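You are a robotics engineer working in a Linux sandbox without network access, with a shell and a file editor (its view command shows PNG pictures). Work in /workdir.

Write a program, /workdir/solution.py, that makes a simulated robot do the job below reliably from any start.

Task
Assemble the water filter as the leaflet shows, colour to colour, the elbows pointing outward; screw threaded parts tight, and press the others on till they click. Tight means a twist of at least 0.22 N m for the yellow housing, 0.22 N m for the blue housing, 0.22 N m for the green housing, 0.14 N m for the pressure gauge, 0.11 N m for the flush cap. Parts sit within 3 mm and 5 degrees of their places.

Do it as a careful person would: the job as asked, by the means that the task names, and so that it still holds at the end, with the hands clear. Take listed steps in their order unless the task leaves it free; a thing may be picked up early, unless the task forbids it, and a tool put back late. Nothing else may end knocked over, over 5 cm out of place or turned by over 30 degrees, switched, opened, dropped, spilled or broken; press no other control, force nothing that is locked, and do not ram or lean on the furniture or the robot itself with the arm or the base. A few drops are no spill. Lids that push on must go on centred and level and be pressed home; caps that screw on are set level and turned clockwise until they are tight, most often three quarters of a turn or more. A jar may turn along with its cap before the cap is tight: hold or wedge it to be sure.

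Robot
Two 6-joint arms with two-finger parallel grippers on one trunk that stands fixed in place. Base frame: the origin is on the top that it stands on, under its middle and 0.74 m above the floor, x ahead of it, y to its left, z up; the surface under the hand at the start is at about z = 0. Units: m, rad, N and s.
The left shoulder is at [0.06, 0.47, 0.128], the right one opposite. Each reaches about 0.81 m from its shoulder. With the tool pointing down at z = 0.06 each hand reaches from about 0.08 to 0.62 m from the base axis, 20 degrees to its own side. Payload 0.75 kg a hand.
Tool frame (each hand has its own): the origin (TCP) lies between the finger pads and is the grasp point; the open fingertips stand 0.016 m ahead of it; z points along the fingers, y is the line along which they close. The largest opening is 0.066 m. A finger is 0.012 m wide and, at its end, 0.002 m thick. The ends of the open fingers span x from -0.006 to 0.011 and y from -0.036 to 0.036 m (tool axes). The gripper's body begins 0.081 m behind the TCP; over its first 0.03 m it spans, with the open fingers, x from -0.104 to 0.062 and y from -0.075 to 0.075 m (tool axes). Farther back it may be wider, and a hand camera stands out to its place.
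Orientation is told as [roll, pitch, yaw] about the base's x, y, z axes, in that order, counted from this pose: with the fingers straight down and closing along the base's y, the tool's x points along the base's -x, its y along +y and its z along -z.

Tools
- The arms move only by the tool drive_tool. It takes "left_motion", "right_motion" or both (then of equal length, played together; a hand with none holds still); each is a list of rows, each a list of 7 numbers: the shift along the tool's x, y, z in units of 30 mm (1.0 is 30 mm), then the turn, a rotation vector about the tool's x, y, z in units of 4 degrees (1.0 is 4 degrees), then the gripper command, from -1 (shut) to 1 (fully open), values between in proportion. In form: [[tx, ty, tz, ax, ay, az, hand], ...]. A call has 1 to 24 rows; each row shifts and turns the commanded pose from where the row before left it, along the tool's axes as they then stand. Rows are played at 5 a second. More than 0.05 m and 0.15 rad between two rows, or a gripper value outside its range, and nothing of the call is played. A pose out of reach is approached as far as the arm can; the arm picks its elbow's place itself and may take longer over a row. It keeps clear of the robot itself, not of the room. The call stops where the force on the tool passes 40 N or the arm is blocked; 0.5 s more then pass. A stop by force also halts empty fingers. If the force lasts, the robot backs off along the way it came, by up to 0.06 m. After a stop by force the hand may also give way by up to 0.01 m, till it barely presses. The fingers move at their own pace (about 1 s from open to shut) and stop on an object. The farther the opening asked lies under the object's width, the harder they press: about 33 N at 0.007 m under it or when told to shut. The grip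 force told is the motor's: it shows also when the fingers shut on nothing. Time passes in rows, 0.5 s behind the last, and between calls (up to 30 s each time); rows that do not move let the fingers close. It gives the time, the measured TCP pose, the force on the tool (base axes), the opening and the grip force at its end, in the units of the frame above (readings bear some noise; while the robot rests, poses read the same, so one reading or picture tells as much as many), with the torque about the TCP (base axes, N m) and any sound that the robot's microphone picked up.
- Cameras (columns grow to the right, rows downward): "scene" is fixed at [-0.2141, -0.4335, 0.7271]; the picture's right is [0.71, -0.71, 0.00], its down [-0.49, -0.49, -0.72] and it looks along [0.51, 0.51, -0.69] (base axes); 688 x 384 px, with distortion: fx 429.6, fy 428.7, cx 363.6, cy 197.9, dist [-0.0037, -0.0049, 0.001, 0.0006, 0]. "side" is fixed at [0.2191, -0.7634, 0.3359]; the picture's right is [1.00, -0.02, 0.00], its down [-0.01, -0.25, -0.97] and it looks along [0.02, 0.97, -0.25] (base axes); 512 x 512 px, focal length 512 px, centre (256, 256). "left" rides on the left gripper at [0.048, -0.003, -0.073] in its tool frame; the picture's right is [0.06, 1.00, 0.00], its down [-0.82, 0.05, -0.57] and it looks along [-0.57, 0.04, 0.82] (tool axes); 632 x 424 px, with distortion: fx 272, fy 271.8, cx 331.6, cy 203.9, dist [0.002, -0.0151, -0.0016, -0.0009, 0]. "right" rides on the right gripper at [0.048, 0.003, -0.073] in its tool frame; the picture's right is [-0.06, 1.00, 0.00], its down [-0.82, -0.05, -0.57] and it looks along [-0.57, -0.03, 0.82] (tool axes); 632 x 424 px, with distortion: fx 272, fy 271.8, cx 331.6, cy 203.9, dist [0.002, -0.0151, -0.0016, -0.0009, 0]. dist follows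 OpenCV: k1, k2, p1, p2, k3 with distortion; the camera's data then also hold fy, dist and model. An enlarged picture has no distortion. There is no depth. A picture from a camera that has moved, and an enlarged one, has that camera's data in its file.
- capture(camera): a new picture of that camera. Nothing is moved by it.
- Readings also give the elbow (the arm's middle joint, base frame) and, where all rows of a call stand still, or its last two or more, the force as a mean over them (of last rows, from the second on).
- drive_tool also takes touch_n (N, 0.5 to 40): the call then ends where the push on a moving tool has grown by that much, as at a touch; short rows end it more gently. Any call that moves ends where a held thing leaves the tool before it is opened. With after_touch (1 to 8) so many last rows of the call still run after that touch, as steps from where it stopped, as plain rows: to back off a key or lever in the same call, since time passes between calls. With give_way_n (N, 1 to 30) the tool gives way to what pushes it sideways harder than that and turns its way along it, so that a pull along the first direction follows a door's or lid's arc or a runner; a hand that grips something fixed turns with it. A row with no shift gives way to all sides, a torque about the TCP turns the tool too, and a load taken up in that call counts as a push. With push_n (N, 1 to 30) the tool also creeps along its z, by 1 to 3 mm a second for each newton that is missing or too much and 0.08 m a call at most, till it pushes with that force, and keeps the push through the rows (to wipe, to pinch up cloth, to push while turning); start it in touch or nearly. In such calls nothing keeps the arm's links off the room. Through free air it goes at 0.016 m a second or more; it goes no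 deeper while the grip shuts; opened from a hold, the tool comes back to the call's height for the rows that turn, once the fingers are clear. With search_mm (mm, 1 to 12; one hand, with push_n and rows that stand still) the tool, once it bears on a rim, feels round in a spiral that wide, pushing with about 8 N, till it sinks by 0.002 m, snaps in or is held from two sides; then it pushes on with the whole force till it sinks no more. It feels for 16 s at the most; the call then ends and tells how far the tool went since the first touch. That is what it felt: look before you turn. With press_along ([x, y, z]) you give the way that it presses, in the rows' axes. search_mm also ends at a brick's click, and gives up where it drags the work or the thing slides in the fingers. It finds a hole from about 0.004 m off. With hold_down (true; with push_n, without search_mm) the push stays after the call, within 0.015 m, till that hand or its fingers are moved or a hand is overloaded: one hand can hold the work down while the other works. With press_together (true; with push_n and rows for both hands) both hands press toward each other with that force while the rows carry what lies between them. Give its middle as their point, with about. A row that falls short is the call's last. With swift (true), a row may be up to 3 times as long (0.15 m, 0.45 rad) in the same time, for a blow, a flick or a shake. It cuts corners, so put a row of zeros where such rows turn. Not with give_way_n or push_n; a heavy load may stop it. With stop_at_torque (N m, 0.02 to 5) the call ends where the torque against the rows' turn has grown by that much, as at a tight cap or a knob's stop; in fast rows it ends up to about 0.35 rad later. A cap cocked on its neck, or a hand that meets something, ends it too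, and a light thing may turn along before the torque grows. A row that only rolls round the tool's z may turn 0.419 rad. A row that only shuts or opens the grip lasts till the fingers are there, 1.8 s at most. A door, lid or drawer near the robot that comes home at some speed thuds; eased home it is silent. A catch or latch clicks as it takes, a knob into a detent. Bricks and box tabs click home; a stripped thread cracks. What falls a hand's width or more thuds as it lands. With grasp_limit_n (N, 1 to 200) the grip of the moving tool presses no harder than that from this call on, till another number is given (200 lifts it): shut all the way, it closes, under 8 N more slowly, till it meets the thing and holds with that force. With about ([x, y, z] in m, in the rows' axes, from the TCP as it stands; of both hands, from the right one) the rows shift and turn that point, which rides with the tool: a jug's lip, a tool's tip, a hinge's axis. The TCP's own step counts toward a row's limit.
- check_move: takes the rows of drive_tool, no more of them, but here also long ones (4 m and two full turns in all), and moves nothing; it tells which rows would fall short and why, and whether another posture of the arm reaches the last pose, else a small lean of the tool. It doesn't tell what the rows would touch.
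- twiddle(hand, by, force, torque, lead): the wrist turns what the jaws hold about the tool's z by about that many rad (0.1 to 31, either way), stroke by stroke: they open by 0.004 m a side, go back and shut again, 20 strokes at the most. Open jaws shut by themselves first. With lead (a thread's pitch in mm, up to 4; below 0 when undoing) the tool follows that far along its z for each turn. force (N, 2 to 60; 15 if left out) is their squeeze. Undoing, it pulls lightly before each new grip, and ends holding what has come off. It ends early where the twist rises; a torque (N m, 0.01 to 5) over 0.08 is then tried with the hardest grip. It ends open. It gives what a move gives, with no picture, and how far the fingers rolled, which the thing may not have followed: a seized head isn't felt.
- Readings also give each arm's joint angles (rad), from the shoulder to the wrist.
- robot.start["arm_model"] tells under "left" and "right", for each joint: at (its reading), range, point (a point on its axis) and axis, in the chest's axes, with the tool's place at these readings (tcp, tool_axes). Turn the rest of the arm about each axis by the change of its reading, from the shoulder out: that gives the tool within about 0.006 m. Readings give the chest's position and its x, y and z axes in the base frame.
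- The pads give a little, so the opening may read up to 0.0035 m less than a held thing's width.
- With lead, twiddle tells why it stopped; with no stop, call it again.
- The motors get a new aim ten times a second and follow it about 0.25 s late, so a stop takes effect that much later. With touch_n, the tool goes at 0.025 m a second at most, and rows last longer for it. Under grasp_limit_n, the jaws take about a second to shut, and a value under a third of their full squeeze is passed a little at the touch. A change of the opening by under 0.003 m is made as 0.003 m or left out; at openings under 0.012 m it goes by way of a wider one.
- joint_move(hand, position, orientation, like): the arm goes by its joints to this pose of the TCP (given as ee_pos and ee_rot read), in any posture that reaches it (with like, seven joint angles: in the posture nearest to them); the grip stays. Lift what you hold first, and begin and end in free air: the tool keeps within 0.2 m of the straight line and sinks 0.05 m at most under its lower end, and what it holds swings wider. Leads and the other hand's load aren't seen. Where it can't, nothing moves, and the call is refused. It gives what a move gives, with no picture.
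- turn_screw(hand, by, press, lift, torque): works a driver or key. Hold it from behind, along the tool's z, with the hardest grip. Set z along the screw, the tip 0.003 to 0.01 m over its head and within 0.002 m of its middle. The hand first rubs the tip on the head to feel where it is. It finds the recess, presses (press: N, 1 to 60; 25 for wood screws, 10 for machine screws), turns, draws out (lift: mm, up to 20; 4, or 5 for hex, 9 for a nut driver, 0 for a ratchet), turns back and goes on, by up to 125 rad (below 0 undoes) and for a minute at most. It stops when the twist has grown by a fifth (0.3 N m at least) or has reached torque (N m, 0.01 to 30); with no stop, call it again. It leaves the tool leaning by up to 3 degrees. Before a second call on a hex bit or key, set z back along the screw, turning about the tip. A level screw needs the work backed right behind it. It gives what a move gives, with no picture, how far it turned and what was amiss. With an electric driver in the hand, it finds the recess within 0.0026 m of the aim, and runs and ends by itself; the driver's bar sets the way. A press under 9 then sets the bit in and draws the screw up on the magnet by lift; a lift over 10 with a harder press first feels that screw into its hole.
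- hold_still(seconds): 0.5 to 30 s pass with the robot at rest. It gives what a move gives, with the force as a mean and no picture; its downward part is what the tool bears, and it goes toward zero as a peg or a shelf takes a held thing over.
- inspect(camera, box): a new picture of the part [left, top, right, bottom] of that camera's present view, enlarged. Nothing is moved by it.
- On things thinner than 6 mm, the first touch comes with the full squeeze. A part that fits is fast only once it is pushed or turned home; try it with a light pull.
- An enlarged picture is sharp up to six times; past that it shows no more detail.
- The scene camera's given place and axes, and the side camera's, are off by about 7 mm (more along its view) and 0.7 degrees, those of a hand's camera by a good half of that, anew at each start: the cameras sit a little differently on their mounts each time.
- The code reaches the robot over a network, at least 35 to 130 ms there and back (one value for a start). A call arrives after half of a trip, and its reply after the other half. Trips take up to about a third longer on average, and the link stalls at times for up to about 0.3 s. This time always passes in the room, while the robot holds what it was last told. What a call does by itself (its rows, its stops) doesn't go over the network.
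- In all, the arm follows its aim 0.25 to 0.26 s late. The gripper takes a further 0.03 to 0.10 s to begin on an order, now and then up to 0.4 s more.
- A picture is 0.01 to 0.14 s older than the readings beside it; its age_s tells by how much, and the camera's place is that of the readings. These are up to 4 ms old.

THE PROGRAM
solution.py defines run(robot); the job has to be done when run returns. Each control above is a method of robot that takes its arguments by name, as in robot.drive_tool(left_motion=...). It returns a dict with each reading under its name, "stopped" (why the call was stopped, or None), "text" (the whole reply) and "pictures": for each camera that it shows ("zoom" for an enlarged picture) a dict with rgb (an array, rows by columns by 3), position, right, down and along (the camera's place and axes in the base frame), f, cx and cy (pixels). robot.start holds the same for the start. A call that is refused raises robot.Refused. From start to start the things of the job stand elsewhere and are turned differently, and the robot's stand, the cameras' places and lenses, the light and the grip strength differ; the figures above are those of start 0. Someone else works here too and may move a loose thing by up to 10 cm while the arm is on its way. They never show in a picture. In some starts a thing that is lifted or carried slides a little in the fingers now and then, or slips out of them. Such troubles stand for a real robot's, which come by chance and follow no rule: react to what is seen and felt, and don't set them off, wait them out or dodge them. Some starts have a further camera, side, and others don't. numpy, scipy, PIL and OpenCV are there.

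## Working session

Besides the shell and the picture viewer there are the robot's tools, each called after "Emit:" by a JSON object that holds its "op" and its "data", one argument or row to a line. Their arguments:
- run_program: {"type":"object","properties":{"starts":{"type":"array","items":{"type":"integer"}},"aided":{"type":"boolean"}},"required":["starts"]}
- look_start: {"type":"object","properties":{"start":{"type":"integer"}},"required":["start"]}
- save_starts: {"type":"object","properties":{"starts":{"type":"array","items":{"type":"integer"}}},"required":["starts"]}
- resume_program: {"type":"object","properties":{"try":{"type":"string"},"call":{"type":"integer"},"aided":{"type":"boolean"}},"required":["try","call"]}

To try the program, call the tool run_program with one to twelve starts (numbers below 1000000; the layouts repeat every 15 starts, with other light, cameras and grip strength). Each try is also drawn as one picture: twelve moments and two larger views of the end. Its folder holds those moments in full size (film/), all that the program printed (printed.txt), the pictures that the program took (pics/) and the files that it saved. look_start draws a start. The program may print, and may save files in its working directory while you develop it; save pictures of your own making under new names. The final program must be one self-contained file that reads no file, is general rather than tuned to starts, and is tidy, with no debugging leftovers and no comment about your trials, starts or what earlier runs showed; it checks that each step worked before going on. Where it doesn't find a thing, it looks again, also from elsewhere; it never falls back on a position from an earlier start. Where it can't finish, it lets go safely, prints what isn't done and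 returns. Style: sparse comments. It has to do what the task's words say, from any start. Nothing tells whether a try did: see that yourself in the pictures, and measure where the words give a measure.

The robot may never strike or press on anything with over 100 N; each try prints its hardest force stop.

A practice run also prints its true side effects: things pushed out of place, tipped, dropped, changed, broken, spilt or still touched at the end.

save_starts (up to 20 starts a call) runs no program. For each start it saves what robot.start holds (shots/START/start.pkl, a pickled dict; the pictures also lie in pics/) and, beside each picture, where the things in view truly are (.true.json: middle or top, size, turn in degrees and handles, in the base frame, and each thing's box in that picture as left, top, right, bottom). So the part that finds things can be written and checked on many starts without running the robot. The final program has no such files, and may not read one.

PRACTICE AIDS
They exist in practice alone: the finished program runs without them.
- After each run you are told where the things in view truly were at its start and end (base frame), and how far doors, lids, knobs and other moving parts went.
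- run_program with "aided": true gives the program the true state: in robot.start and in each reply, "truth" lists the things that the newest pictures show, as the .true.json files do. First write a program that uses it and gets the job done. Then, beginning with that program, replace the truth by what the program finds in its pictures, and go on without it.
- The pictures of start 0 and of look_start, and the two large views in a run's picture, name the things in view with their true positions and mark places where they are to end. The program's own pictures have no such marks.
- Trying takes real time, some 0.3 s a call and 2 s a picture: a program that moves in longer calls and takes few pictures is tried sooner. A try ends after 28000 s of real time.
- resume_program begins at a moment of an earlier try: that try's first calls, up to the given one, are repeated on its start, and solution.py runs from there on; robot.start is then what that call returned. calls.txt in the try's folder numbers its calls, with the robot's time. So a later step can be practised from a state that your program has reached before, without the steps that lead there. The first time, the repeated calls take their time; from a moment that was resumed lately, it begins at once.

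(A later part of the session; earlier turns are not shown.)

```bash
cd /workdir && cat src/40_parts.py src/70_plan.py
```

```text
class Lathe:
    """A turned piece: (radius, height) corners in mm from foot to top, each with the colour of the face after it.

    flank: how far from its axis the eye has to be, per height, to make out its edges.
    """

    def __init__(self, corners, pose=Pose(), flank=0.0):
        self.flank = flank
        self.corners = np.array([c[:2] for c in corners]) / 1000
        self.colours, self.pose = [c[2] for c in corners], pose
        self.faces = unit(np.diff(self.corners, axis=0))
        self.normals = self.faces[:, ::-1] * [1, -1]

    def contains(self, points):
        local = self.pose.inv(points)
        radius, inside = np.hypot(local[..., 0], local[..., 1]), np.zeros(points.shape[:-1], bool)
        for (r0, z0), (r1, z1) in zip(self.corners, self.corners[1:]):
            if z1 > z0:
                inside |= (local[..., 2] > z0) & (local[..., 2] <= z1) & (radius < r0 + (r1 - r0) * (local[..., 2] - z0) / (z1 - z0) - 3e-4)
        return inside & (local[..., 2] > self.corners[0, 1] + 3e-4) & (local[..., 2] < self.corners[-1, 1] - 3e-4)

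    def edges(self, eye):
        eye, R = self.pose.inv(eye), self.pose.R.T
        usable = [c is not None and np.hypot(*eye[:2]) >= self.flank * abs(eye[2]) for c in self.colours]
        for i, (r, z) in enumerate(self.corners[1:-1]):
            count = int(np.clip(r * 6000, 28, 72))
            out = heading(np.arange(count) * 2 * np.pi / count)
            points = r * out + Z * z
            normals = [n[0] * out + n[1] * Z for n in self.normals[i:i + 2]]
            seen = [((eye - points) * n).sum(1) > 0 for n in normals]
            convex = self.faces[i + 1] @ self.normals[i] < -0.1
            for k in (0, 1):
                if usable[i + k]:
                    face = self.faces[i + k] * (1 - 2 * k)
                    other = self.colours[i + 1 - k]
                    rim = seen[k] & (~seen[1 - k] & convex | seen[1 - k] & (other != self.colours[i + k]) & (k == 0 or not usable[i]))
                    yield self.pose(points[rim]), np.cross(Z, out[rim]) @ R, (face[0] * out[rim] + face[1] * Z) @ R, self.colours[i + k]
        for i, (nr, nz) in enumerate(self.normals):
            (r, z), length = self.corners[i], norm(self.corners[i + 1] - self.corners[i])
            cosine = (nr * r + nz * (z - eye[2])) / (nr * np.hypot(*eye[:2]) + 1e-12)
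            if usable[i] and abs(cosine) < 1 and length > 0.0035:
                for out in heading(bearing(eye) + np.arccos(cosine) * np.array([1, -1])):
                    face = self.faces[i, 0] * out + self.faces[i, 1] * Z
                    points = r * out + Z * z + np.arange(0.001, length - 0.0005, 0.0015)[:, None] * face
                    yield self.pose(points), np.tile(face @ R, (len(points), 1)), np.tile((nr * out + nz * Z) @ R, (len(points), 1)), self.colours[i]


class Washer:
    def __init__(self, inner, outer, thickness, colour):
        self.radii, self.thickness, self.colour = (inner, outer), thickness, colour

    def contains(self, points):
        radius = np.hypot(points[..., 0], points[..., 1])
        return (radius > self.radii[0] + 3e-4) & (radius < self.radii[1] - 3e-4) & (np.abs(points[..., 2] - 0.002) < 0.001)

    def edges(self, eye):
        out = heading(np.arange(72) * np.pi / 36)
        core, along = np.mean(self.radii) * out + Z * 0.002, np.cross(Z, out)
        for side in (1, -1):
            outward = side * unit(np.cross(along, eye - core))
            wide = np.sign((outward * out).sum(1))[:, None] * out * np.diff(self.radii)
            yield core + (wide + np.sign(outward[:, 2:]) * Z * self.thickness) / 2, along, outward, self.colour


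class Block:
    """A box with rounded edges."""

    def __init__(self, centre, half, rounding, colour):
        self.centre, self.half, self.rounding, self.colour = np.array(centre), np.array(half), rounding, colour

    def contains(self, points):
        return np.linalg.norm(np.maximum(np.abs(points - self.centre) - self.half + self.rounding, 0), axis=-1) < self.rounding - 3e-4

    def edges(self, eye):
        core, axes = self.half - self.rounding, np.eye(3)
        for i in range(3):
            for a, b in ((a * axes[i - 1], b * axes[i - 2]) for a in (1, -1) for b in (1, -1)):
                corner = self.centre + (a + b) * core
                outward = unit(np.cross(axes[i], eye - corner))
                outward *= np.sign(outward @ (a + b))
                if min(outward @ a, outward @ b) > 0:
                    points = corner + self.rounding * outward + np.arange(-core[i], core[i], 0.0012)[:, None] * axes[i]
                    yield points, np.tile(axes[i], (len(points), 1)), np.tile(outward, (len(points), 1)), self.colour


class Shape:
    """A part's looks and how it is held. Its origin is the middle of its foot; a spout or blade lies along x.

    level: the height of its most telling cross-section. sway: how far it may swing between the pads. ease: how far
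    the hand may lean with it. falls: each way it can lie, as its tilt and the side that it tilts to, in degrees.
    rough: the depth of its flutes.
    """

    def __init__(self, pieces, colour, radius, height, level, hold, width=None, boxes=None, period=0, sway=0.06, ease=0.35, falls=(), rough=0.0):
        self.pieces, self.colour, self.radius, self.height, self.level, self.hold = pieces, colour, radius, height, level, hold
        self.width, self.period, self.sway, self.ease, self.rough = width or 2 * radius, period, sway, ease, rough
        self.opening = min(MAX_OPEN, self.width + 0.02)
        self.boxes = boxes or [((0, 0, 0), (0, 0, height), radius)]
        self.skin = np.concatenate([circles(swell, np.linspace(low[2], high[2], 2 + int((high[2] - low[2]) / 0.025))) + (x, 0, 0)
                                    for low, high, swell in self.boxes for x in {low[0], high[0]}])
        self.span, self.middle = np.hypot(*self.skin[:, :2].T).max(), Z * height / 2
        across = np.arange(-self.span, self.span, 0.001)
        cloud = lattice(across, across, np.arange(0.0005, height, 0.001))
        cloud = cloud[self.contains(cloud)]
        self.hull = cloud[ConvexHull(cloud).vertices]
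        self.rests = [Pose()] + [self.resting(turn(Y * tilt) @ turn(-Z * side)) for tilt, side in np.radians(falls)]

    def resting(self, R):
        """The pose with these axes that lies on a floor, its middle over the origin."""
        return Pose(-R @ self.middle * [1, 1, 0] + Z * (0.0005 - (self.hull @ R[2]).min()), R)

    def turns(self, rest, step):
        """The turns about the upright that make a resting part look different."""
        return np.arange(0, (2 * np.pi if np.sin(rest.tilt) > 0.1 else self.period or step) - 1e-6, step)

    def contains(self, points):
        return np.any([piece.contains(points) for piece in self.pieces], axis=0)

    def __call__(self, eye):
        outline = Outline(self.rough)
        for piece in self.pieces:
            for points, along, outward, colour in piece.edges(eye):
                if len(points):
                    ray = points[:, None] + np.r_[1:12, 12:110:4][:, None] / 1000 * unit(eye - points)[:, None]
                    outline.add(points, along, outward, colour, keep=~self.contains(ray).any(1))
        return outline

    def hand(self, yaw, lean, aside=0.0):
        """The tool's pose, in the part's frame, for a grip."""
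        return Pose(Z * self.hold + heading(yaw) * 0.003 * (lean < 0), tool_axes(yaw, lean)) @ Pose(Y * aside - PAD)


def cartridge(c):
    band = {'yellow': 'white', 'blue': 'black', 'green': None}[c]
    body = Lathe([(0, 0, c), (15.9, 0, c), (15.9, 20.5, band), (15.9, 39.7, c), (15.9, 69.8, band), (15.9, 86, c), (15.9, 95, c),
                  (12.8, 100, c), (0, 100, c)])
    return Shape([body], c, 0.016, 0.1, 0.093, 0.042, ease=0.1, falls=[(90, 0)])


def housing(c):
    cap = Lathe([(0, 99, c), (26.6, 99, c), (26.6, 111.3, c), (24.6, 115.8, c), (0, 115.8, c)])
    nipple = Lathe([(0, 116, None), (4, 116, 'white'), (4, 124.8, 'white'), (3, 125.8, 'white'), (0, 125.8, None)])
    collar = Lathe([(0, 0, None), (26.8, 0, c), (26.8, 21, None), (0, 21, None)], flank=0.8)
    boxes = [((0, 0, 0), (0, 0, 0.116), 0.027), ((0, 0, 0.116), (0, 0, 0.126), 0.004)]
    return Shape([cap, nipple, collar], c, 0.027, 0.126, 0.11, 0.107, boxes=boxes, sway=0.004, ease=0.05, falls=[(90, 0)], rough=0.0004)


def elbow(c):
    spout = Lathe([(0, 9, c), (6.4, 9, c), (6.4, 20.3, None), (5.8, 20.3, 'white'), (5.8, 23.8, 'white'), (0, 23.8, None)],
                  Pose(Z * 0.027, turn(Y * np.pi / 2)))
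    body = Lathe([(0, 0, c), (11.6, 0, c), (11.6, 17, c), (10.5, 17, c), (10.5, 33.8, c), (8.4, 37, c), (0, 37, c)])
    boxes = [((0, 0, 0), (0, 0, 0.037), 0.012), ((0.017, 0, 0.02), (0.017, 0, 0.034), 0.008)]
    return Shape([body, spout], c, 0.012, 0.037, 0.027, 0.025, 0.021, boxes, 2 * np.pi, 0.03, falls=[(95, 80), (95, -80), (180, 0)])


def knob(c, radius, bore, height, bevel, hold):
    body = Lathe([(0, 0, 'hole'), (bore, 0, c), (radius, 0, c), (radius, height - bevel, c), (radius - bevel, height, c), (0, height, c)])
    return Shape([body], c, radius / 1000, height / 1000, 0.77 * height / 1000, hold, sway=0.02, falls=[(90, 0), (180, 0)])


def gauge():
    body = Lathe([(0, 0, None), (12, 0, None), (12, 16.3, 'grey'), (20, 16.3, 'grey'), (20, 32, None), (18, 32, 'dial'), (0, 32, None)])
    return Shape([body], 'plain', 0.02, 0.032, 0.0315, 0.024, sway=0.02, falls=[(64, 0), (90, 0), (180, 0)])


def tap():
    hub = Lathe([(0, 0, 'black'), (11.7, 0, 'black'), (11.7, 16.2, 'black'), (0, 16.2, None)])
    blade = Block((0, 0, 0.0231), (0.0197, 0.0058, 0.0069), 0.003, 'black')
    boxes = [((0, 0, 0), (0, 0, 0.017), 0.012), ((-0.015, 0, 0.017), (0.015, 0, 0.03), 0.006)]
    return Shape([hub, blade], 'black', 0.012, 0.03, 0.025, 0.0275, 0.012, boxes, np.pi, 0.03, falls=[(114, 90), (90, 69), (90, -69), (63, 0), (180, 0)])


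RING = Shape([Washer(0.0221, 0.0274, 0.0031, 'black')], 'black', 0.0275, 0.004, 0.002, 0.0045, 0.005)
SHAPES = {'seal ring': RING, 'vent cap': knob('red', 8.7, 4, 17, 1.7, 0.0125), 'flush cap': knob('grey', 12.7, 5.1, 22, 3.2, 0.013),
          'pressure gauge': gauge(), 'tap grip': tap(), 'orange elbow': elbow('orange'), 'teal elbow': elbow('teal')}
for _colour in NECKS:
    SHAPES[_colour + ' cartridge'], SHAPES[_colour + ' housing'] = cartridge(_colour), housing(_colour)


def snug(width):
    return min(MAX_OPEN, width + 0.013)


class Part:
    def __init__(self, name, pose=None):
        self.name, self.shape, self.pose = name, SHAPES[name], pose
        self.seat, self.threaded, self.across = None, False, 0.0

    @property
    def fallen(self):
        return self.shape is not RING and self.pose.tilt > 0.5

    @property
    def opening(self):
        return snug(self.across) if self.across else self.shape.opening

    @property
    def solids(self):
        return [solid(self.pose, *box) for box in self.shape.boxes]

    @property
    def middle(self):
        return self.pose(self.shape.middle)

    @property
    def floor(self):
        return self.pose(self.shape.hull)[:, 2].min() - 0.0005


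def finger_points(opening):
    """Corners of both fingers in the tool's frame."""
    sections = [(0.0065, 0, 0.003, TIP + 0.0005), (0.018, 0.002, 0.017, -0.014), (0.03, 0.004, 0.026, -0.046), (0.025, 0.004, 0.028, -0.075)]
    one = np.array([(s * half, opening / 2 + y, z) for half, *ys, z in sections for y in ys for s in (1, -1)])
    return one, one * [1, -1, 1]


class Seat:
    """Where a part ends. entry: how far above that its foot meets the pin; passing: what it has to get over first."""

    def __init__(self, label, name, place, entry, height=0.0, yaw=0.0, twist=0.0, passing=0.0, base=None):
        self.label, self.name, self.entry, self.twist, self.base = label, name, entry, twist, base
        self.local, self.passing = Pose((*place, DECK + height), turn(Z * yaw)), max(passing, entry)
        self.part = None


def leaflet_steps():
    housings = [Seat(c + ' housing', c + ' housing', p, 0.008, 0.004, twist=0.22, passing=0.096) for c, p in NECKS.items()]
    return [*(Seat(f'seal ring on the {c} neck', 'seal ring', p, 0.012) for c, p in NECKS.items()),
            *(Seat(c + ' cartridge', c + ' cartridge', p, 0.018) for c, p in NECKS.items()),
            *housings,
            *(Seat('vent cap on the ' + h.name, 'vent cap', h.local.p[:2], 0.01, 0.12, base=h) for h in housings),
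            Seat('flush cap', 'flush cap', PORTS['grey'], 0.012, twist=0.11),
            Seat('pressure gauge', 'pressure gauge', PORTS['white'], 0.012, twist=0.14),
            Seat('tap grip', 'tap grip', PORTS['black'], 0.013),
            Seat('orange elbow', 'orange elbow', PORTS['orange'], 0.013, yaw=np.pi / 2),
            Seat('teal elbow', 'teal elbow', PORTS['teal'], 0.013, yaw=-np.pi / 2)]


class Leg:
    """One carry: the arm, its pose in the part's frame, and the part's pose at the end. width: across it, if not the usual."""

    def __init__(self, arm, hand, target, lean=0.0, final=False, width=0.0):
        self.arm, self.hand, self.target, self.lean, self.final, self.width = arm, hand, target, lean, final, width


class Planner:
    """Chooses arm, grip and turn for a part, by way of a free spot on the table where one carry won't do."""
    LEANS = (0, 0.15, 0.3, 0.45, 0.6)
    YAWS = np.arange(24) * np.pi / 12

    def __init__(self, bench, part):
        self.bench, self.part, self.shape, self.space = bench, part, part.shape, bench.space([part])
        self.points, self.body, self.allowed = hand_points(self.shape.opening), Space([], bench.body()), {}

    def cost(self, arm, tool, rise=0.03, points=None):
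        q, points = arm.joints_for(tool), self.points if points is None else points
        if min(arm.chain.slack(q), arm.chain.slack(arm.joints_for(tool.moved(Z * rise)))) < 0:
            return np.inf
        forearm = np.linspace(*arm.chain.links(q + arm.offsets)[2][2:4], 8)
        gap = min(self.space.gaps(forearm).min() - 0.035, *(self.space.clearance(tool.moved(Z * up), points) for up in (0, 0.025, 0.06)))
        if gap < 0.002:
            return np.inf
        margin = self.body.clearance(tool, points)
        if margin < 0.028:
            if q.tobytes() not in self.allowed:
                self.allowed[q.tobytes()] = arm.allows(tool)
            if not self.allowed[q.tobytes()]:
                return np.inf
        mishaps = sum(other is arm and norm(pose.p - tool.p) < 0.07 and norm(pose.R - tool.R) < 0.4 for other, pose in self.bench.mishaps)
        return 3 * mishaps + (max(0, 0.018 - gap) / 0.008) ** 2 + (max(0, 0.028 - margin) / 0.005) ** 2 + 0.1 * q[5] ** 2 + 0.6 * q[3] ** 2

    def grips(self, final):
        """Each way to hold the part: its offset, and the turns about the part that come to the same grip."""
        if self.shape is RING:
            return [(aside, self.YAWS) for aside in (0.0255, -0.0255)]
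        if self.shape.period > np.pi:
            return [(0, [middle + off]) for middle in (np.pi, 0)[:2 - final] for off in (0, 0.3, -0.3)]
        return [(0, [0, np.pi] if self.shape.period else self.YAWS)]

    def best_turn(self, arm, pose, yaws, lean, aside):
        if self.shape is RING and self.bench.on_rack(pose):
            yaws = bearing(self.bench.rack.R[:, 1]) - bearing(pose.R[:, 0]) + np.array([0, np.pi])
        return min((self.cost(arm, pose @ self.shape.hand(yaw, lean, aside)), yaw) for yaw in yaws)

    def stroke(self, arm, pose, lean):
        """The first yaw and the length of the longest clockwise turn that the hand can make on the part."""
        first = bearing(pose.p - arm.chain.shoulder) - bearing(pose.R[:, 0])
        best, run = (0, 0), 0
        for yaw in first + np.arange(-2.7, 2.71, 0.1):
            run = run + 1 if self.cost(arm, pose @ self.shape.hand(yaw, lean), 0.015) < 2.5 + 0.1 * (yaw - first) ** 2 else 0
            best = max(best, ((run - 1) * 0.1, yaw))
        return best[1], best[0]

    def leg(self, arm, lean, pose, target, aside, yaws, end):
        cost, yaw = self.best_turn(arm, pose, yaws, lean, aside)
        return cost, Leg(arm, self.shape.hand(yaw, lean, aside), target @ Pose(R=turn(Z * (end - yaw))), lean, True)

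    def endings(self, seat):
        """Each way to hold the part at its seat, with its cost."""
        target = self.bench.manifold @ seat.local
        for arm in self.bench.arms:
            for lean in self.LEANS:
                for aside, yaws in self.grips(True):
                    if seat.twist:
                        yaw, length = self.stroke(arm, target, lean)
                        cost = 3 / length ** 2 if length > 0.7 else np.inf
                    else:
                        cost, yaw = self.best_turn(arm, target.moved(Z * seat.entry * (self.shape is RING)), yaws, lean, aside)
                    if cost < np.inf:
                        yield cost + (lean / self.shape.ease) ** 2, arm, lean, target, aside, yaws, yaw

    def last_leg(self, endings, pose):
        best = (np.inf, None)
        for cost, arm, lean, *rest in endings:
            if cost < best[0]:
                more, leg = self.leg(arm, lean, pose, *rest)
                best = min(best, (cost + more, leg), key=first_item)
        return best

    def spots(self, arms):
        """Free places on the table, those that the arms reach best first."""
        grid = lattice(np.arange(0.1, 0.53, 0.02), np.arange(-0.36, 0.37, 0.02), [0.01])
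        room = self.space.gaps(grid)[:, 1:].min(1) - max(self.shape.span, self.shape.height / 2 * self.part.fallen)
        far = sum(np.maximum(np.linalg.norm((grid - arm.chain.shoulder)[:, :2], axis=1) - 0.47, 0) for arm in arms)
        cost = far / 0.05 + np.maximum(0.065 - room, 0) / 0.015 + 2 * np.linalg.norm(grid - self.part.pose.p, axis=1)
        found = []
        for spot in grid[room > 0.025][np.argsort(cost[room > 0.025])] * [1, 1, 0]:
            if len(found) < 5 and all(norm(spot - other) > 0.05 for other in found):
                found.append(spot)
        return found

    def level_grips(self, pose, leans, every=False):
        """Grips that close level across the part, as (cost, leg, the axis to tip it about); every: also those that can't tip it."""
        shape = self.shape
        holds, yaws = [shape.hold], self.YAWS[::2] if abs(pose.R[2, 2]) > 0.86 else [bearing(-pose.R[:, 2])]
        if every and shape.height > 0.05:
            holds.extend(np.arange(0.02, shape.height - 0.01, 0.022))
        elif every and abs(pose.R[2, 2]) < 0.2:
            yaws.append(yaws[0] + np.pi / 2)
        for yaw in yaws:
            hinge = np.cross(Z, heading(yaw))
            for hold in holds:
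                across = (pose(shape.hull) - pose(Z * hold)) @ hinge
                pad, width = pose(Z * hold) + hinge * (across.min() + across.max()) / 2, np.ptp(across) + 0.001
                points = hand_points(snug(width))
                for lean, R in [(lean, R) for lean in leans for R in (tool_axes(yaw, lean), tool_axes(yaw + np.pi, -lean))]:
                    tool = Pose(pad, R) @ Pose(-PAD)
                    tool = tool.moved(Z * max(0, self.part.floor + 0.0015 - tool(points[-8:])[:, 2].min()))
                    for arm in self.bench.arms:
                        cost = self.cost(arm, tool, points=points) + every * (4 * lean ** 2 + 30 * abs(hold - shape.height / 2))
                        yield cost, Leg(arm, pose.inv @ tool, None, width=width), hinge

    def resting_places(self, arm, hand, R):
        """Where the part can be put down with such axes, turned any way about the upright, with the costs."""
        rest = Pose(R=R) if R[2, 2] > 0.999 else self.shape.resting(R)
        for spot in self.spots([arm]):
            for yaw in self.YAWS:
                target = Pose(spot, turn(Z * yaw)) @ rest
                yield self.cost(arm, target @ hand), target

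    def righting(self):
        """Tips a fallen part toward upright in the fingers, or first lays it where that can be done."""
        pose, best = self.part.pose, (np.inf, None)
        angle = np.pi / 2 if pose.tilt > 2.6 else pose.tilt
        leans = angle / 2 + np.array([0, -0.13, 0.13])
        for cost, leg, hinge in sorted(self.level_grips(pose, leans), key=first_item)[:8]:
            if cost < best[0]:
                more, leg.target = min(self.resting_places(leg.arm, leg.hand, turn(hinge * angle) @ pose.R), key=first_item, default=(np.inf, None))
                best = min(best, (cost + more, leg), key=first_item)
        log('   tipping', best[0])
        if best[0] > 9:
            for cost, leg, _ in sorted(self.level_grips(pose, (0, 0.3, -0.3, 0.6, -0.6), True), key=first_item)[:3]:
                for more, target in sorted(self.resting_places(leg.arm, leg.hand, pose.R), key=first_item)[:50]:
                    if 4 + cost + more < best[0]:
                        after = min(grip[0] for grip in self.level_grips(target, leans[:1]))
                        best = min(best, (4 + cost + more + after, Leg(leg.arm, leg.hand, target, width=leg.width)), key=first_item)
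        if best[0] == np.inf:
            raise Trouble('it has fallen where no hand gets at it')
        log('   righting', best[0], best[1].arm.side, best[1].target.p * 1000, np.degrees(best[1].target.tilt))
        return best[1]

    def freeing(self):
        """Takes a standing part out of a tight place by any grip at all."""
        cost, leg, _ = min(self.level_grips(self.part.pose, (*self.LEANS, 0.8), True), key=first_item)
        more, leg.target = min(self.resting_places(leg.arm, leg.hand, self.part.pose.R), key=first_item, default=(np.inf, None))
        if cost + more == np.inf:
            raise Trouble('no hand gets a grip on it')
        log('   freeing', cost, more, leg.arm.side, leg.width, leg.target.p * 1000)
        return leg

    def plan(self, seat):
        if self.part.fallen:
            return self.righting()
        endings = sorted(self.endings(seat), key=first_item)
        if not endings:
            raise Trouble('no hand gets to its seat')
        if self.part.threaded:
            _, arm, lean, target, _, _, yaw = endings[0]
            self.part.pose = Pose(self.part.pose.p, target.R)
            return Leg(arm, self.shape.hand(yaw, lean), target, lean, True)
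        best = self.last_leg(endings, self.part.pose)
        log('   direct', best[0], [(round(e[0], 2), e[1].side, e[2]) for e in endings[:4]])
        if best[0] > endings[0][0] + 2:
            starts = [(self.best_turn(arm, self.part.pose, yaws, lean, aside), arm, lean, aside, yaws)
                      for arm in self.bench.arms for lean in (*self.LEANS, -0.4) for aside, yaws in self.grips(False)]
            starts = sorted(((cost + 4 * lean ** 2, yaw, arm, lean, *rest) for (cost, yaw), arm, lean, *rest in starts), key=first_item)
            for spot in self.spots([starts[0][2], endings[0][1]]):
                for pose in (Pose(spot, turn(Z * yaw)) for yaw in (self.YAWS[::3] if self.shape.period else [0])):
                    after = 2 + self.last_leg(endings[:6], pose)[0]
                    for cost, yaw, arm, lean, aside, yaws in starts:
                        if after + cost < best[0]:
                            more, end = self.best_turn(arm, pose, yaws, lean, aside)
                            leg = Leg(arm, self.shape.hand(yaw, lean, aside), pose @ Pose(R=turn(Z * (end - yaw))))
                            best = min(best, (after + cost + more, leg), key=first_item)
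        if best[0] == np.inf:
            return self.freeing()
        log('   plan', best[0], best[1].arm.side, best[1].lean, best[1].target.p * 1000)
        return best[1]
```

```bash
cd /workdir && cat dev/harness.py dev/exp.py dev/e1.py dev/e10.py dev/seg.sh dev/dr.sh dev/rep.sh dev/mk.sh; ls runs | tail -8; ls runs/071_start33 | head -30
```

```text
import pickle, io, os, sys, time as _time
LOG = open('log.txt', 'w', buffering=1)
np.set_printoptions(suppress=True, linewidth=200, precision=4)
def log(*a):
    print('[%d]' % SPY.n, *[np.round(x, 2) if isinstance(x, (np.ndarray, float)) else x for x in a], file=LOG)
class Spy:
    def __init__(s, r): s.r = r; s.n = 0; s.start = r.start; s.Refused = r.Refused; s.truth = r.start.get('truth'); s.last = r.start; s.all = []
    def watch(s, out):
        now = things(); old = s.__dict__.setdefault('old', {}); L = out if 't' in out else s.last
        for name in {t['name'] for t in now}:
            P = [t for t in now if t['name'] == name]
            for t in P:
                c = np.array(t['centre']); d = min([norm(c - o) for o in old.get(name, [])], default=0)
                far = min(norm(c - L[k + '_ee_pos']) for k in SIDES)
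                if d > 0.004 and far > (0.075 if 'housing' in name else 0.035) and (name in old): log('MOVED', name, t['centre'], t['tilt'], 'by', d * 1000, 'hand', far * 1000)
            if len(P) >= len(old.get(name, [])): old[name] = [np.array(t['centre']) for t in P]
            else: old[name] = (old[name] + [np.array(t['centre']) for t in P])[-6:]
    def __getattr__(s, k):
        f = getattr(s.r, k)
        def g(**kw):
            out = f(**kw); s.n += 1
            if out.get('truth'): s.truth = out['truth']; s.watch(out)
            if 't' in out: s.last = out
            extra = [l for l in out['text'].split('\n') if l.strip() and 'joints allow' not in l and not l.startswith(('t:', 'left_', 'right_', 'chest', 'truth', 'stops so far'))] if k not in ('capture', 'inspect', 'check_move') else []
            if extra or out.get('stopped'): log('   ', k, out.get('stopped') or '', ' | '.join(extra)[:400])
            return out
        return g
class _P(pickle.Pickler):
    def persistent_id(s, o):
        if isinstance(o, Spy): return ('spy', 0)
        if isinstance(o, type) and globals().get(o.__name__) is o and o.__module__ == __name__: return ('cls', o.__name__)
        if isinstance(o, Shape): return ('shape', [k for k, v in SHAPES.items() if v is o][0])
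class _U(pickle.Unpickler):
    def persistent_load(s, p): return SPY if p[0] == 'spy' else globals()[p[1]] if p[0] == 'cls' else SHAPES[p[1]]
def save(obj, name=None):
    with open(name or 'state_%d.pkl' % SPY.n, 'wb') as f: _P(f).dump((SPY.n, obj))
    if not name: log('saved')
def load(path, n=None):
    SPY.n, obj = _U(open('/workdir/runs/' + path, 'rb')).load(); SPY.n = n or SPY.n; return obj
def spy(robot):
    global SPY; SPY = Spy(robot); return SPY
def things():
    t = SPY.truth; return t if isinstance(t, list) else t['things']
def tpose(t):
    y = np.radians(t['yaw']) + {'orange elbow': np.pi, 'tap grip': np.pi / 2}.get(t['name'], 0)
    return Pose([*t['centre'][:2], t['foot_top_z'][0]], turn(Z * y))
def zoom(cam, P, size):
    c = SPY.cams[cam]; d = np.array(P) - c['position']; z = d @ c['along']
    u, v = c['cx'] + c['f'] * (d @ c['right']) / z, c['cy'] + c['f'] * (d @ c['down']) / z
    H, W = c['rgb'].shape[:2]; h = size * c['f'] / z / 2; w = h * W / H
    u = np.clip(u, w, W - w); v = np.clip(v, h, H - h)
    r = SPY.inspect(camera=cam, box=[int(max(0, u - w)), int(max(0, v - h)), int(min(W, u + w)), int(min(H, v + h))]); log('zoom', cam); return r
def show(view, items, name, **extra):
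    im = np.clip(view.image * 215, 0, 255).astype(np.uint8)[..., ::-1].copy()
    im[view.hidden > .5] = im[view.hidden > .5] * .7 + np.array([40, 0, 40])
    for P, col in items:
        if len(P):
            for u in np.round(view.project(np.array(P))).astype(int):
                if 0 <= u[0] < im.shape[1] and 0 <= u[1] < im.shape[0]: im[u[1], u[0]] = col
    cv2.imwrite('v%04d_%s.png' % (SPY.n, name), im)
    with open('v%04d_%s.pkl' % (SPY.n, name), 'wb') as f: pickle.dump(dict(raw=np.clip(view.raw,0,255).astype(np.uint8), white=view.white, p=view.pose.p, R=view.pose.R, hidden=view.hidden.astype(np.uint8), focal=view.focal, centre=view.centre, **extra), f)


def tr(name):
    if not SPY.truth: return ''
    L = [t for t in things() if t['name'] == name]
    if len(L) > 1 and JOB and JOB.arm: L = [min(L, key=lambda t: norm(np.array(t['centre']) - JOB.arm.tool.p))]
    return [(t['centre'], t['yaw'], t['tilt']) for t in L]
JOB = None
def dbg(view, part, pose, tag, extra=(), **kw):
    P = part.shape(pose.inv(view.pose.p)).points
    show(view, [(pose(np.array(P)) if len(P) else [], (255, 0, 255)), (extra, (0, 255, 0))], tag, part=part.name, pp=pose.p, pR=pose.R, **kw)
def resume(robot, path, n=None):
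    global JOB
    spy(robot); JOB, SPY.cams = load(path, n)
    for a, o in zip(JOB.bench.arms, JOB.bench.arms[::-1]): a.read(robot.start); a.partner = o
    JOB.__dict__.setdefault('tried', None); JOB.seats = JOB.__dict__.get('all', JOB.seats); JOB.bench.__dict__.setdefault('mishaps', []); JOB.bench.rounds = max(JOB.bench.__dict__.get('rounds', 0), 0)
    for p in JOB.bench.parts: p.__dict__.setdefault('threaded', False); p.__dict__.setdefault('across', 0.)
    return JOB
def go(job, until=99):
    for seat in job.seats[:until]:
        if not seat.done:
            log('STEP', seat.label)
            job.fit(seat); save((job, SPY.cams))

def dump(name, views):
    out = [dict(raw=np.clip(v.raw, 0, 255).astype(np.uint8), white=v.white, p=v.pose.p, R=v.pose.R, hidden=v.hidden.astype(np.uint8), focal=v.focal, centre=v.centre) for v in views if v]
    b = JOB.bench
    pickle.dump(dict(views=out, mp=b.manifold.p, mR=b.manifold.R, truth=SPY.truth), open(name + '.pkl', 'wb'))
def topple(job, part, spot, yaw, lean=1.2, rise=0.012):
    b = job.bench; job.part = part; pl = Planner(b, part)
    starts = [(pl.best_turn(a, part.pose, yaws, l, aside), l, a, aside) for a in b.arms for l in (-0.3, 0, 0.3) for aside, yaws in pl.grips(False)]
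    (c, y), l, a, aside = min(starts, key=lambda s: s[0][0] + 2 * s[1])
    job.take(Leg(a, part.shape.hand(y, l, aside), None, l))
    best = (np.inf, None)
    for sp in [np.array([*spot, 0])] if spot else pl.spots([a]):
        for dy in np.arange(-1.5, 1.6, .3):
            for ln in (lean, lean - .15, lean - .3):
                tool = Pose(sp, tool_axes(bearing(sp - a.chain.shoulder) + dy, ln)); tool = tool.moved(-((tool @ job.grip)(Z * part.shape.height / 2) - sp) * [1, 1, 0])
                low = min((tool @ job.grip)(part.shape.skin)[:, 2].min() - rise, tool(hand_points(.066))[:, 2].min() - .012); tool = tool.moved(-Z * low)
                best = min(best, (pl.cost(a, tool) + (dy - yaw) ** 2 + 10 * (lean - ln), tool), key=first_item)
    log('topple', part.name, best[0], best[1].p)
    job.carry(best[1] @ job.grip, 0.0); a.jaws(.066); job.grip = None; part.pose = None
    a.move(a.tool.moved(Z * .08)); log('TOPPLED', tr(part.name))

def full(job):
    import traceback
    try: job.work()
    except Exception: log('EXC', traceback.format_exc())
    log('DONE', sum(bool(s.part) for s in job.seats))
def run(robot):
    global JOB
    JOB = Job(spy(robot)); full(JOB); JOB.finish()
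def run(robot):
    global JOB
    JOB = job = Job(spy(robot)); b = job.bench
    rng = np.random.default_rng(int(robot.start['pictures']['left']['rgb'].sum()) % 100000)
    todo = {job.seats[i].label for i in [rng.integers(0, 3), rng.integers(3, 6), rng.integers(6, 9), rng.integers(9, 12), *rng.choice(np.arange(12, 17), 4, replace=False)]}
    plain = Bench.travel; now = [None]
    def travel(self, arm, goal, without=(), load=np.zeros((0, 3))):
        if len(load) and now[0] in todo:
            todo.discard(now[0])
            way = self.space(without).route(arm, goal, np.r_[load, hand_points(max(arm.width, arm.opening))])
            arm.follow(way[:1 + rng.integers(len(way))]); log('DROP', job.part.name, tr(job.part.name))
            arm.jaws(min(.066, job.part.shape.width + .012)); SPY.hold_still(seconds=1); arm.jaws(0); SPY.hold_still(seconds=1.5); SPY.capture(camera='scene')
            log('LANDED', [(t['centre'], t['tilt']) for t in things() if t['name'] == job.part.name]); save((job, None))
            raise Trouble('dropped')
        plain(self, arm, goal, without, load)
    Bench.travel = travel
    seats = job.all = job.seats
    for seat in seats:
        if seat.base and not seat.base.part: continue
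        now[0], job.seats = seat.label, [seat]
        try:
            job.work()
            if not seat.part: log('FAILED', seat.label); job.free_hand(); b.survey()
        except Exception:
            import traceback; log('EXC', traceback.format_exc())
    job.seats = seats; log('DONE', sum(bool(s.part) for s in seats)); job.finish()
def print(*a, file=None, _p=print):
    if file: _p(*a, file=file)
#!/bin/bash
# seg.sh run from to [width] [exclude]
cd /workdir; awk -F'[][]' -v a=$2 -v b=$3 '$2>=a && $2<=b' runs/$1/log.txt | grep -vE "${5:-NOTHING}" | sed -E 's/ +/ /g; s/np.float64//g' | cut -c1-${4:-150}
#!/bin/bash
cd /workdir; for d in runs/$1*; do echo "== $d"; grep -E "LANDED|TROUBLE|FAILED|DONE|EXC|Error" $d/log.txt | grep -v " dropped " | sed -E 's/ +/ /g' | cut -c1-125; done
#!/bin/bash
# short report of the runs whose folders start with $1
cd /workdir; for d in runs/$1*; do echo "== $d $(tail -1 $d/calls.txt)"; grep -E "TROUBLE|MOVED [^s]|EXC|DONE|thud|left the tool|Error|out of reach|crack${2:+|$2}" $d/log.txt | sed -E 's/ +/ /g' | cut -c1-${3:-170} | head -${4:-14}; done
#!/bin/bash
# usage: mk.sh testfile  -> solution.py = src parts + testfile
cd /workdir; cat src/[1-8]*.py "$@" > solution.py; python3 -m py_compile solution.py && echo built $(wc -l < solution.py)
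069_start31
069_start35
069_start36
070_start35
071_start30
071_start32
071_start33
071_start38
calls.txt
film
film.png
log.txt
pics
printed.txt
solution.py
state_1009.pkl
state_1023.pkl
state_1082.pkl
state_1191.pkl
state_1277.pkl
state_1347.pkl
state_1379.pkl
state_138.pkl
state_1412.pkl
state_1428.pkl
state_1485.pkl
state_1535.pkl
state_1560.pkl
state_165.pkl
state_1659.pkl
state_1801.pkl
state_1814.pkl
state_188.pkl
state_1908.pkl
state_2006.pkl
state_2098.pkl
state_2197.pkl
state_2291.pkl
```

```bash
cd /workdir && dev/seg.sh 071_start33 2395 2440 210 "lower"; sed -n 2410,2436p runs/071_start33/calls.txt | cut -c1-160; grep -n "MOVED" runs/071_start38/log.txt | grep -iv "seal\|cartr\|housing\|vent\|flush\|gauge\|elbow\|tap" | head; cat src/30_vision.py
```

```text
[2397] in hand [-0.11 0.07 0.06 -2.51 -2.23 0. ] 45 0.54 45 47
[2397] fix [-0.01 -0.62 0.2 0.64 0.64 1.38] 105 0.96
[2399] in hand [-0.12 0.01 0.1 -2.65 -2.75 0. ] 36 0.44 36 37
[2399] fix [-0.07 -0.31 0.38 0.6 0.54 -1.07] 102 0.98
[2401] touch [0.52 0.44 9.39] [ 1. -1.4 3.3] [([0.24, 0.103, 0.061], 90.0, 1)]
[2402] probe [0.35 0.33 4.22] [ 2.81 -3.09 4.06] [([0.241, 0.103, 0.056], 90.0, 1)]
[2406] seated [ -0.16 -0.02 0.58 -0. -0. -18.84] 67 0.46 [([0.24, 0.102, 0.052], 89.0, 0)]
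[2409] push 4 0.0 0 [-2.22 0.07 0.39] [-0.33 0.9 11.81] [([0.24, 0.102, 0.052], 90.0, 5)]
[2410] drive_tool heard: snap
[2410] push 8 0.0 0 [-0.89 0.48 -0.16] [ 1.18 -0.42 16.29] snap [([0.24, 0.102, 0.051], 90.0, 1)]
[2414] seated [-0.38 0.01 0.61 -0. 0. -3.78] 70 0.48 [([0.24, 0.102, 0.051], 90.0, 0)]
[2414] END tap grip [([0.24, 0.102, 0.051], 90.0, 0)]
[2414] saved
[2414] STEP orange elbow
[2414] direct 3.25 [((0.91), 'left', 0.3), ((1.7), 'left', 0.45), ((2.39), 'left', 0.15), ((2.45), 'left', 0.45)]
[2414] plan 3.25 left 0.3 [237.79 164.41 36.53]
[2417] see [ 2.73 -1.42 -1.64 -0. -0. 148.2 ] 112 0.61
[2423] drive_tool stopped in row 6 (left hand): the force on the tool passed its limit at 41 N (the readings are from after the stop); the commanded pose is now the measured one stopped in row 6 (left hand): th
[2425] TROUBLE orange elbow the hand was stopped [([0.418, 0.141, 0.019], -176.0, 5)]
[2428] drive_tool stopped in row 3 (left hand): the held thing left the tool; the commanded pose is now the measured one stopped in row 3 (left hand): the held thing left the tool; the commanded pose is now the
[2430] TROUBLE orange elbow the hand was stopped [([0.416, 0.142, 0.019], -175.0, 0)]
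[2431] MOVED yellow cartridge [0.193, 0.137, 0.086] 0 by 119.1 hand 178.61
[2431] MOVED blue housing [0.233, 0.054, 0.103] 0 by 80.23 hand 215.36
[2431] MOVED vent cap [0.193, 0.137, 0.165] 0 by 119.1 hand 118.78
[2431] MOVED vent cap [0.233, 0.054, 0.165] 0 by 80.23 hand 182.95
[2431] MOVED vent cap [0.273, -0.028, 0.165] 0 by 45.79 hand 263.51
[2431] MOVED tap grip [0.141, 0.079, 0.051] 0 by 101.64 hand 207.05
[2431] MOVED green housing [0.273, -0.028, 0.103] 0 by 45.79 hand 286.96
[2431] MOVED green cartridge [0.273, -0.028, 0.086] 0 by 45.79 hand 295.35
[2431] MOVED yellow housing [0.193, 0.137, 0.103] 0 by 119.1 hand 164.37
[2431] MOVED blue cartridge [0.233, 0.054, 0.086] 0 by 80.23 hand 226.41
[2431] MOVED seal ring [0.192, 0.138, 0.038] 0 by 120.1 hand 220.41
[2431] MOVED seal ring [0.233, 0.054, 0.038] 0 by 80.23 hand 261.09
2410 3974.9 s drive_tool
2411 3975.7 s drive_tool
2412 3976.4 s drive_tool
2413 3977.6 s drive_tool
2414 3977.7 s capture
2415 3983.3 s drive_tool
2416 3987.7 s drive_tool
2417 3987.8 s capture
2418 3990.0 s drive_tool
2419 3991.8 s drive_tool
2420 3993.6 s drive_tool
2421 3995.3 s drive_tool
2422 3997.1 s drive_tool
2423 3999.0 s drive_tool
2424 3999.8 s joint_move
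2425 4000.6 s joint_move
2426 4001.4 s drive_tool
2427 4002.3 s drive_tool
2428 4004.0 s drive_tool
2429 4004.8 s joint_move
2430 4005.6 s joint_move
2431 4010.6 s drive_tool
2432 4011.3 s drive_tool
2433 4011.4 s capture
2434 4013.4 s drive_tool
2435 4014.2 s drive_tool
2436 4014.2 s capture


# Colours relative to the manifold's white.
COLOURS = {'yellow': [(0.97, 0.80, 0.26), (0.80, 0.58, 0.15)], 'orange': [(0.92, 0.46, 0.19), (0.75, 0.31, 0.11)],
           'red': [(0.85, 0.17, 0.16), (0.55, 0.09, 0.07)], 'green': [(0.22, 0.60, 0.35), (0.18, 0.42, 0.19)],
           'teal': [(0.17, 0.62, 0.62), (0.18, 0.45, 0.40)], 'blue': [(0.20, 0.40, 0.73), (0.20, 0.30, 0.46)],
           'wood': [(0.91, 0.72, 0.47), (0.62, 0.45, 0.28)], 'plain': [(1, 1, 1), (0.8, 0.74, 0.68)]}
# What gloss or shade may make of a colour.
AKIN = {'red': 'orange', 'orange': 'red', 'green': 'teal', 'teal': 'green', 'grey': 'black'}
HUES = unit(np.array([c for pair in COLOURS.values() for c in pair], np.float32))


def ramp(value, low, high):
    return np.clip((value - low) / (high - low), 0, 1)


def classify(rgb):
    """How much each colour of an array belongs to each named class."""
    near = unit(rgb + np.float32(0.004)) @ HUES.T
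    weight = np.exp((near - near.max(-1, keepdims=True)) * 260)
    share = (weight[..., ::2] + weight[..., 1::2]) / weight.sum(-1, keepdims=True)
    level = rgb.max(-1)
    vivid = ramp(level - rgb.min(-1), 0.07, 0.13)
    black = (1 - ramp(level, 0.24, 0.34)) * (1 - vivid)
    out = {name: share[..., i] * (1 - black) for i, name in enumerate(COLOURS)}
    out.update(black=black, white=out['plain'] * ramp(level, 0.56, 0.70), grey=out['plain'] * (1 - ramp(level, 0.60, 0.74)))
    return out


class View:
    """An undistorted, white-balanced picture and the pose of its camera."""

    def __init__(self, picture, white=None):
        self.size = np.array(picture['rgb'].shape[1::-1])
        self.focal = np.array([picture['f'], picture.get('fy', picture['f'])])
        self.centre = np.array([picture['cx'], picture['cy']]) - 0.5
        image = picture['rgb'].astype(np.float32)
        if 'dist' in picture:
            K = np.array([[self.focal[0], 0, self.centre[0]], [0, self.focal[1], self.centre[1]], [0, 0, 1]])
            maps = cv2.initUndistortRectifyMap(K, np.array(picture['dist'], float), None, K, tuple(self.size), cv2.CV_32FC1)
            image = np.maximum(cv2.remap(image, *maps, cv2.INTER_CUBIC, borderMode=cv2.BORDER_REPLICATE), 0)
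        self.raw = image
        self.balance(self.guess_white() if white is None else white)
        axes = np.array([picture[k] for k in ('right', 'down', 'along')]).T
        self.pose = Pose(picture['position'], Rotation.from_matrix(axes).as_matrix())
        self.hidden = np.zeros(image.shape[:2], np.float32)

    def guess_white(self):
        pixels = self.raw[::3, ::3].reshape(-1, 3)
        return np.median(pixels[pixels.min(1) >= np.percentile(pixels.min(1), 98)], 0)

    def balance(self, white):
        self.white = np.array(white, np.float32)
        self.image = self.raw / self.white
        self._classes = None

    @property
    def classes(self):
        if self._classes is None:
            self._classes = {name: np.uint8(255 * layer) for name, layer in classify(cv2.GaussianBlur(self.image, (0, 0), 0.7)).items()}
        return self._classes

    def project(self, points):
        local = (points - self.pose.p) @ self.pose.R
        return self.centre + self.focal * local[..., :2] / np.maximum(local[..., 2:], 0.004)

    def on_level(self, pixels, height):
        flat = (np.asarray(pixels, float) - self.centre) / self.focal
        rays = np.concatenate([flat, np.ones(flat.shape[:-1] + (1,))], -1) @ self.pose.R.T
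        return self.pose.p + rays * (height - self.pose.p[2]) / np.minimum(rays[..., 2:], -0.02)

    def sample(self, layer, pixels, outside=0.0):
        grid = pixels.reshape(len(pixels), -1, 2).astype(np.float32)
        found = cv2.remap(layer, grid[..., 0], grid[..., 1], cv2.INTER_LINEAR, borderValue=(outside,) * 3)
        return found.reshape(pixels.shape[:-1] + layer.shape[2:])

    def free(self, pixels):
        return self.sample(self.hidden, pixels, 1.0) < 0.5

    def hide(self, points, margin=2):
        hull = cv2.convexHull(np.clip(self.project(points), -9000, 9000).astype(np.int32))
        cv2.fillConvexPoly(self.hidden, hull, 1.0)
        if margin:
            cv2.polylines(self.hidden, [hull], True, 1.0, 2 * margin)


class Outline:
    """Points on edges of a body, with each edge's direction, its outer side and the colours on both sides."""

    def __init__(self, rough=0.0):
        self.rough = rough
        self.points, self.along, self.outward, self.inner, self.outer = [], [], [], [], []

    def add(self, points, along, outward, inner, outer=None, keep=None):
        keep = np.ones(len(points), bool) if keep is None else keep
        for store, value in ((self.points, points), (self.along, along), (self.outward, outward)):
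            store.extend(np.broadcast_to(value, points.shape)[keep])
        self.inner += [inner] * int(keep.sum())
        self.outer += [outer] * int(keep.sum())
        return self

    def circle(self, centre, radius, inner, outer=None, count=48):
        out = heading(np.arange(count) * 2 * np.pi / count)
        return self.add(np.asarray(centre) + radius * out, np.cross(Z, out), out, inner, outer)


def find_edges(view, outline, pose, reach):
    """Searches across the predicted edges; gives body points, found pixels, normals and the number looked for."""
    if not outline.points:
        return np.zeros((0, 3)), np.zeros((0, 2)), np.zeros((0, 2)), 0
    points = np.array(outline.points)
    pixels = view.project(pose(points))
    along = unit(view.project(pose(points + 1e-4 * np.array(outline.along))) - pixels)
    normals = along[:, ::-1] * [1, -1]
    out = view.project(pose(points + 1e-4 * np.array(outline.outward))) - pixels
    normals *= np.where((out * normals).sum(1) < 0, -1, 1)[:, None]
    steps = np.arange(-reach - 3, reach + 3.1, 0.5)
    track = pixels[:, None] + steps[:, None] * normals[:, None]
    profile, free = view.sample(view.image, track), view.free(track)
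    before, after = (profile[:, :-12] + profile[:, 2:-10]) / 2, (profile[:, 12:] + profile[:, 10:-2]) / 2
    inner, outer = classify(before), classify(after)
    for side in (inner, outer):
        side.update({name: side[name] + side[other] for name, other in AKIN.items()})
    gain = after.sum(2) / (before.sum(2) + 0.01)
    inner['hole'], outer['hole'] = ramp(gain, 1.25, 1.7), 0 * gain
    inner['dial'], outer['dial'] = inner['plain'], ramp(gain, 0.85, 1)
    match = np.zeros(before.shape[:2])
    for i, (a, b) in enumerate(zip(outline.inner, outline.outer)):
        match[i] = inner[a][i] * (outer[b][i] if b else 1 - outer[a][i] * (0.5 if a == 'grey' else 1))
    change = after - before
    contrast = np.linalg.norm(change, axis=2)
    slope = ((profile[:, 8:-4] - profile[:, 4:-8]) * unit(change)).sum(2)
    valid = free[:, :-12] & free[:, 12:] & (match > 0.35) & (contrast > 0.09) & (slope > 0.3 * contrast)
    score = valid * match * np.sqrt(np.maximum(slope, 0)) * (1 - 0.4 * np.abs(steps[6:-6]) / (reach + 1))
    best, rows = score.argmax(1), np.arange(len(points))
    window = best[:, None] + np.arange(1, 12)
    rise = np.maximum((np.diff(profile[rows[:, None], window], axis=1) * change[rows, best][:, None]).sum(2), 0) ** 2 + 1e-12
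    offset = (rise * (steps[window[:, 1:]] - 0.25)).sum(1) / rise.sum(1)
    found = score[rows, best] > 0
    visible = free[:, len(steps) // 2 - 5] & free[:, len(steps) // 2 + 5]
    return points[found], (pixels + offset[:, None] * normals)[found], normals[found], int(visible.sum())


class Fit:
    """A body's pose found from its edges. Twists are about the pivot, spread is the guess's uncertainty."""

    def __init__(self, view, shape, guess, spread, reaches=(8, 4, 2), pivot=None, axes=np.eye(3), start=None):
        pivot = guess.p if pivot is None else pivot
        to_body = guess.inv @ Pose(pivot)
        prior = np.kron(np.eye(2), axes.T) / np.array(spread)[:, None]
        frame, home = (start or guess) @ to_body, Pose(pivot)
        self.count, self.share, self.information = 0, 0.0, np.zeros((6, 6))
        for reach in reaches:
            pose = frame @ to_body.inv
            outline = shape(pose.inv(view.pose.p))
            points, pixels, normals, self.wanted = find_edges(view, outline, pose, reach)
            slack = outline.rough * view.focal[0] / norm(frame.p - view.pose.p) if outline.rough else 0
            if len(points) < 6:
                self.count, self.share = 0, 0.0
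                break
            for scale in np.hypot(np.geomspace(reach / 2, max(0.35, reach / 8), 5), slack):
                world = (frame @ to_body.inv)(points)
                miss = ((pixels - view.project(world)) * normals).sum(1)
                local = (world - view.pose.p) @ view.pose.R
                gain = normals * view.focal / local[:, 2:]
                pull = np.c_[gain, -(gain * local[:, :2]).sum(1) / local[:, 2]] @ view.pose.R.T
                J = np.c_[pull, np.cross(world - frame.p, pull)]
                weight = 1 / (1 + (miss / scale) ** 2) ** 1.5 / max(scale, 0.6) ** 2
                # Blur and glare shift all edges outward or inward alike, which says nothing of the distance.
                common = weight / (weight.sum() + 4)
                pulls = (J - common @ J) * weight[:, None]
                self.information = pulls.T @ J
                step = np.linalg.solve(self.information + prior.T @ prior, pulls.T @ miss - prior.T @ prior @ frame.minus(home))
                frame = frame.nudged(step)
            miss -= J @ step
            self.count = int((np.abs(miss - np.clip(common @ miss, -0.5, 0.5)) < 0.9 + slack).sum())
            self.share = self.count / max(self.wanted, len(points))
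        self.pose = frame @ to_body.inv
        self.merit = self.count - 1.5 * norm(prior @ frame.minus(home)) ** 2


def best_fit(view, shape, guess, spread, twists, **options):
    """Fits from several first guesses and keeps the likeliest."""
    fits = [Fit(view, shape, guess, spread, (12, 6, 3, 2), start=guess.nudged(twist), **options) for twist in twists]
    return max(fits, key=lambda fit: fit.merit)


DECK, RACK, NECK = 0.036, 0.027, 0.0135
NECKS = {'yellow': (0, 0.092), 'blue': (0, 0), 'green': (0, -0.092)}
PORTS = {'orange': (-0.072, 0.124), 'black': (-0.072, 0.062), 'white': (-0.072, 0), 'grey': (-0.072, -0.062), 'teal': (-0.072, -0.124)}
DISCS = Outline()
for _colour, _place in NECKS.items():
    DISCS.circle((*_place, DECK), 0.0339, _colour, 'white', 64)
for _colour, _place in PORTS.items():
    DISCS.circle((*_place, DECK), 0.0139, _colour, 'white', 32)


def blobs(layer, least):
    mask = cv2.morphologyEx((layer > 127).astype(np.uint8), cv2.MORPH_CLOSE, np.ones((5, 5), np.uint8))
    hulls = [cv2.convexHull(c) for c in cv2.findContours(mask, cv2.RETR_EXTERNAL, cv2.CHAIN_APPROX_SIMPLE)[0]]
    moments = [m for m in map(cv2.moments, hulls) if m['m00'] >= least]
    return [(m['m10'] / m['m00'], m['m01'] / m['m00']) for m in moments]


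def balance_on_deck(view, manifold):
    spots = np.array([(x, y, DECK) for x in (-0.048, -0.040, 0.030) for y in np.linspace(-0.14, 0.14, 29)])
    pixels = view.project(manifold(spots))
    seen = view.sample(view.raw, pixels)[view.free(pixels)]
    seen = seen[np.abs(unit(seen / view.white) - 3 ** -0.5).max(1) < 0.08]
    if len(seen) >= 12:
        view.balance(np.median(seen[seen.sum(1) >= 0.8 * np.percentile(seen.sum(1), 80)], 0))


def search_manifold(view):
    """Finds the manifold anywhere in a picture from its blue and green discs."""
    spots = {c: [view.on_level(p, DECK) for p in blobs(view.classes[c], 60)] for c in ('blue', 'green')}
    best = None
    for blue in spots['blue']:
        for green in spots['green']:
            if abs(norm(blue - green) - 0.092) < 0.025:
                guess = Pose(blue * [1, 1, 0], turn(Z * (bearing(blue - green) - np.pi / 2)))
                fit = Fit(view, lambda eye: DISCS, guess, [0.01] * 3 + [0.05] * 3, (14, 10, 7, 4, 2), guess((0, 0, DECK)))
                if fit.count > 70 and fit.share > 0.3 and (best is None or fit.count > best.count):
                    best = fit
    return best and best.pose


class Calibration:
    """Finds the manifold's place, the joints' offsets and the cameras' mounts from views of the manifold."""
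    ARM_SPREAD = np.array([0.03, 0.015, 0.015, 0.05, 0.04, 0.05] + [0.0045] * 3 + [0.008] * 3)

    def __init__(self, arms):
        self.arms, self.manifold, self.views = list(arms), None, []
        self.mounts = [arm.mount for arm in self.arms]
        self.values = np.zeros((len(self.arms), 12))

    def add(self, arm, camera, information):
        """camera: its pose in the manifold's frame."""
        noise = np.linalg.inv(information + np.eye(6)) + np.diag([0.0005] * 3 + [0.0015] * 3) ** 2
        self.views.append((self.arms.index(arm), arm.q.copy(), camera, np.linalg.cholesky(np.linalg.inv(noise)).T))
        for _ in range(3):
            self.improve()

    def improve(self):
        size = 4 + self.values.size
        weights = np.r_[1, 1, 1 / 0.003, 1, np.tile(1 / self.ARM_SPREAD, len(self.arms))]
        rows, misses = [np.diag(weights)], [-weights * np.r_[0, 0, self.manifold.p[2], 0, self.values.ravel()]]
        for index, q, seen, root in self.views:
            arm = self.arms[index]
            tool, seen = arm.chain.pose(q + arm.offsets), self.manifold @ seen
            camera = tool @ arm.mount
            J = np.zeros((6, size))
            J[:3, :3], J[:, 3] = -np.eye(3), -np.r_[np.cross(Z, seen.p - self.manifold.p), Z]
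            J[:, 4 + 12 * index:16 + 12 * index] = np.c_[arm.chain.jacobian(q + arm.offsets, camera.p), np.kron(np.eye(2), tool.R)]
            miss = root @ seen.minus(camera)
            trust = 1 / np.sqrt(1 + miss @ miss / 100)
            rows.append(trust * root @ J)
            misses.append(trust * miss)
        step = np.linalg.lstsq(np.concatenate(rows), np.concatenate(misses), rcond=None)[0]
        self.manifold = self.manifold.nudged(np.r_[step[:3], 0, 0, step[3]])
        self.values += step[4:].reshape(self.values.shape)
        for arm, mount, values in zip(self.arms, self.mounts, self.values):
            arm.offsets, arm.mount = values[:6].copy(), mount.nudged(values[6:])
```

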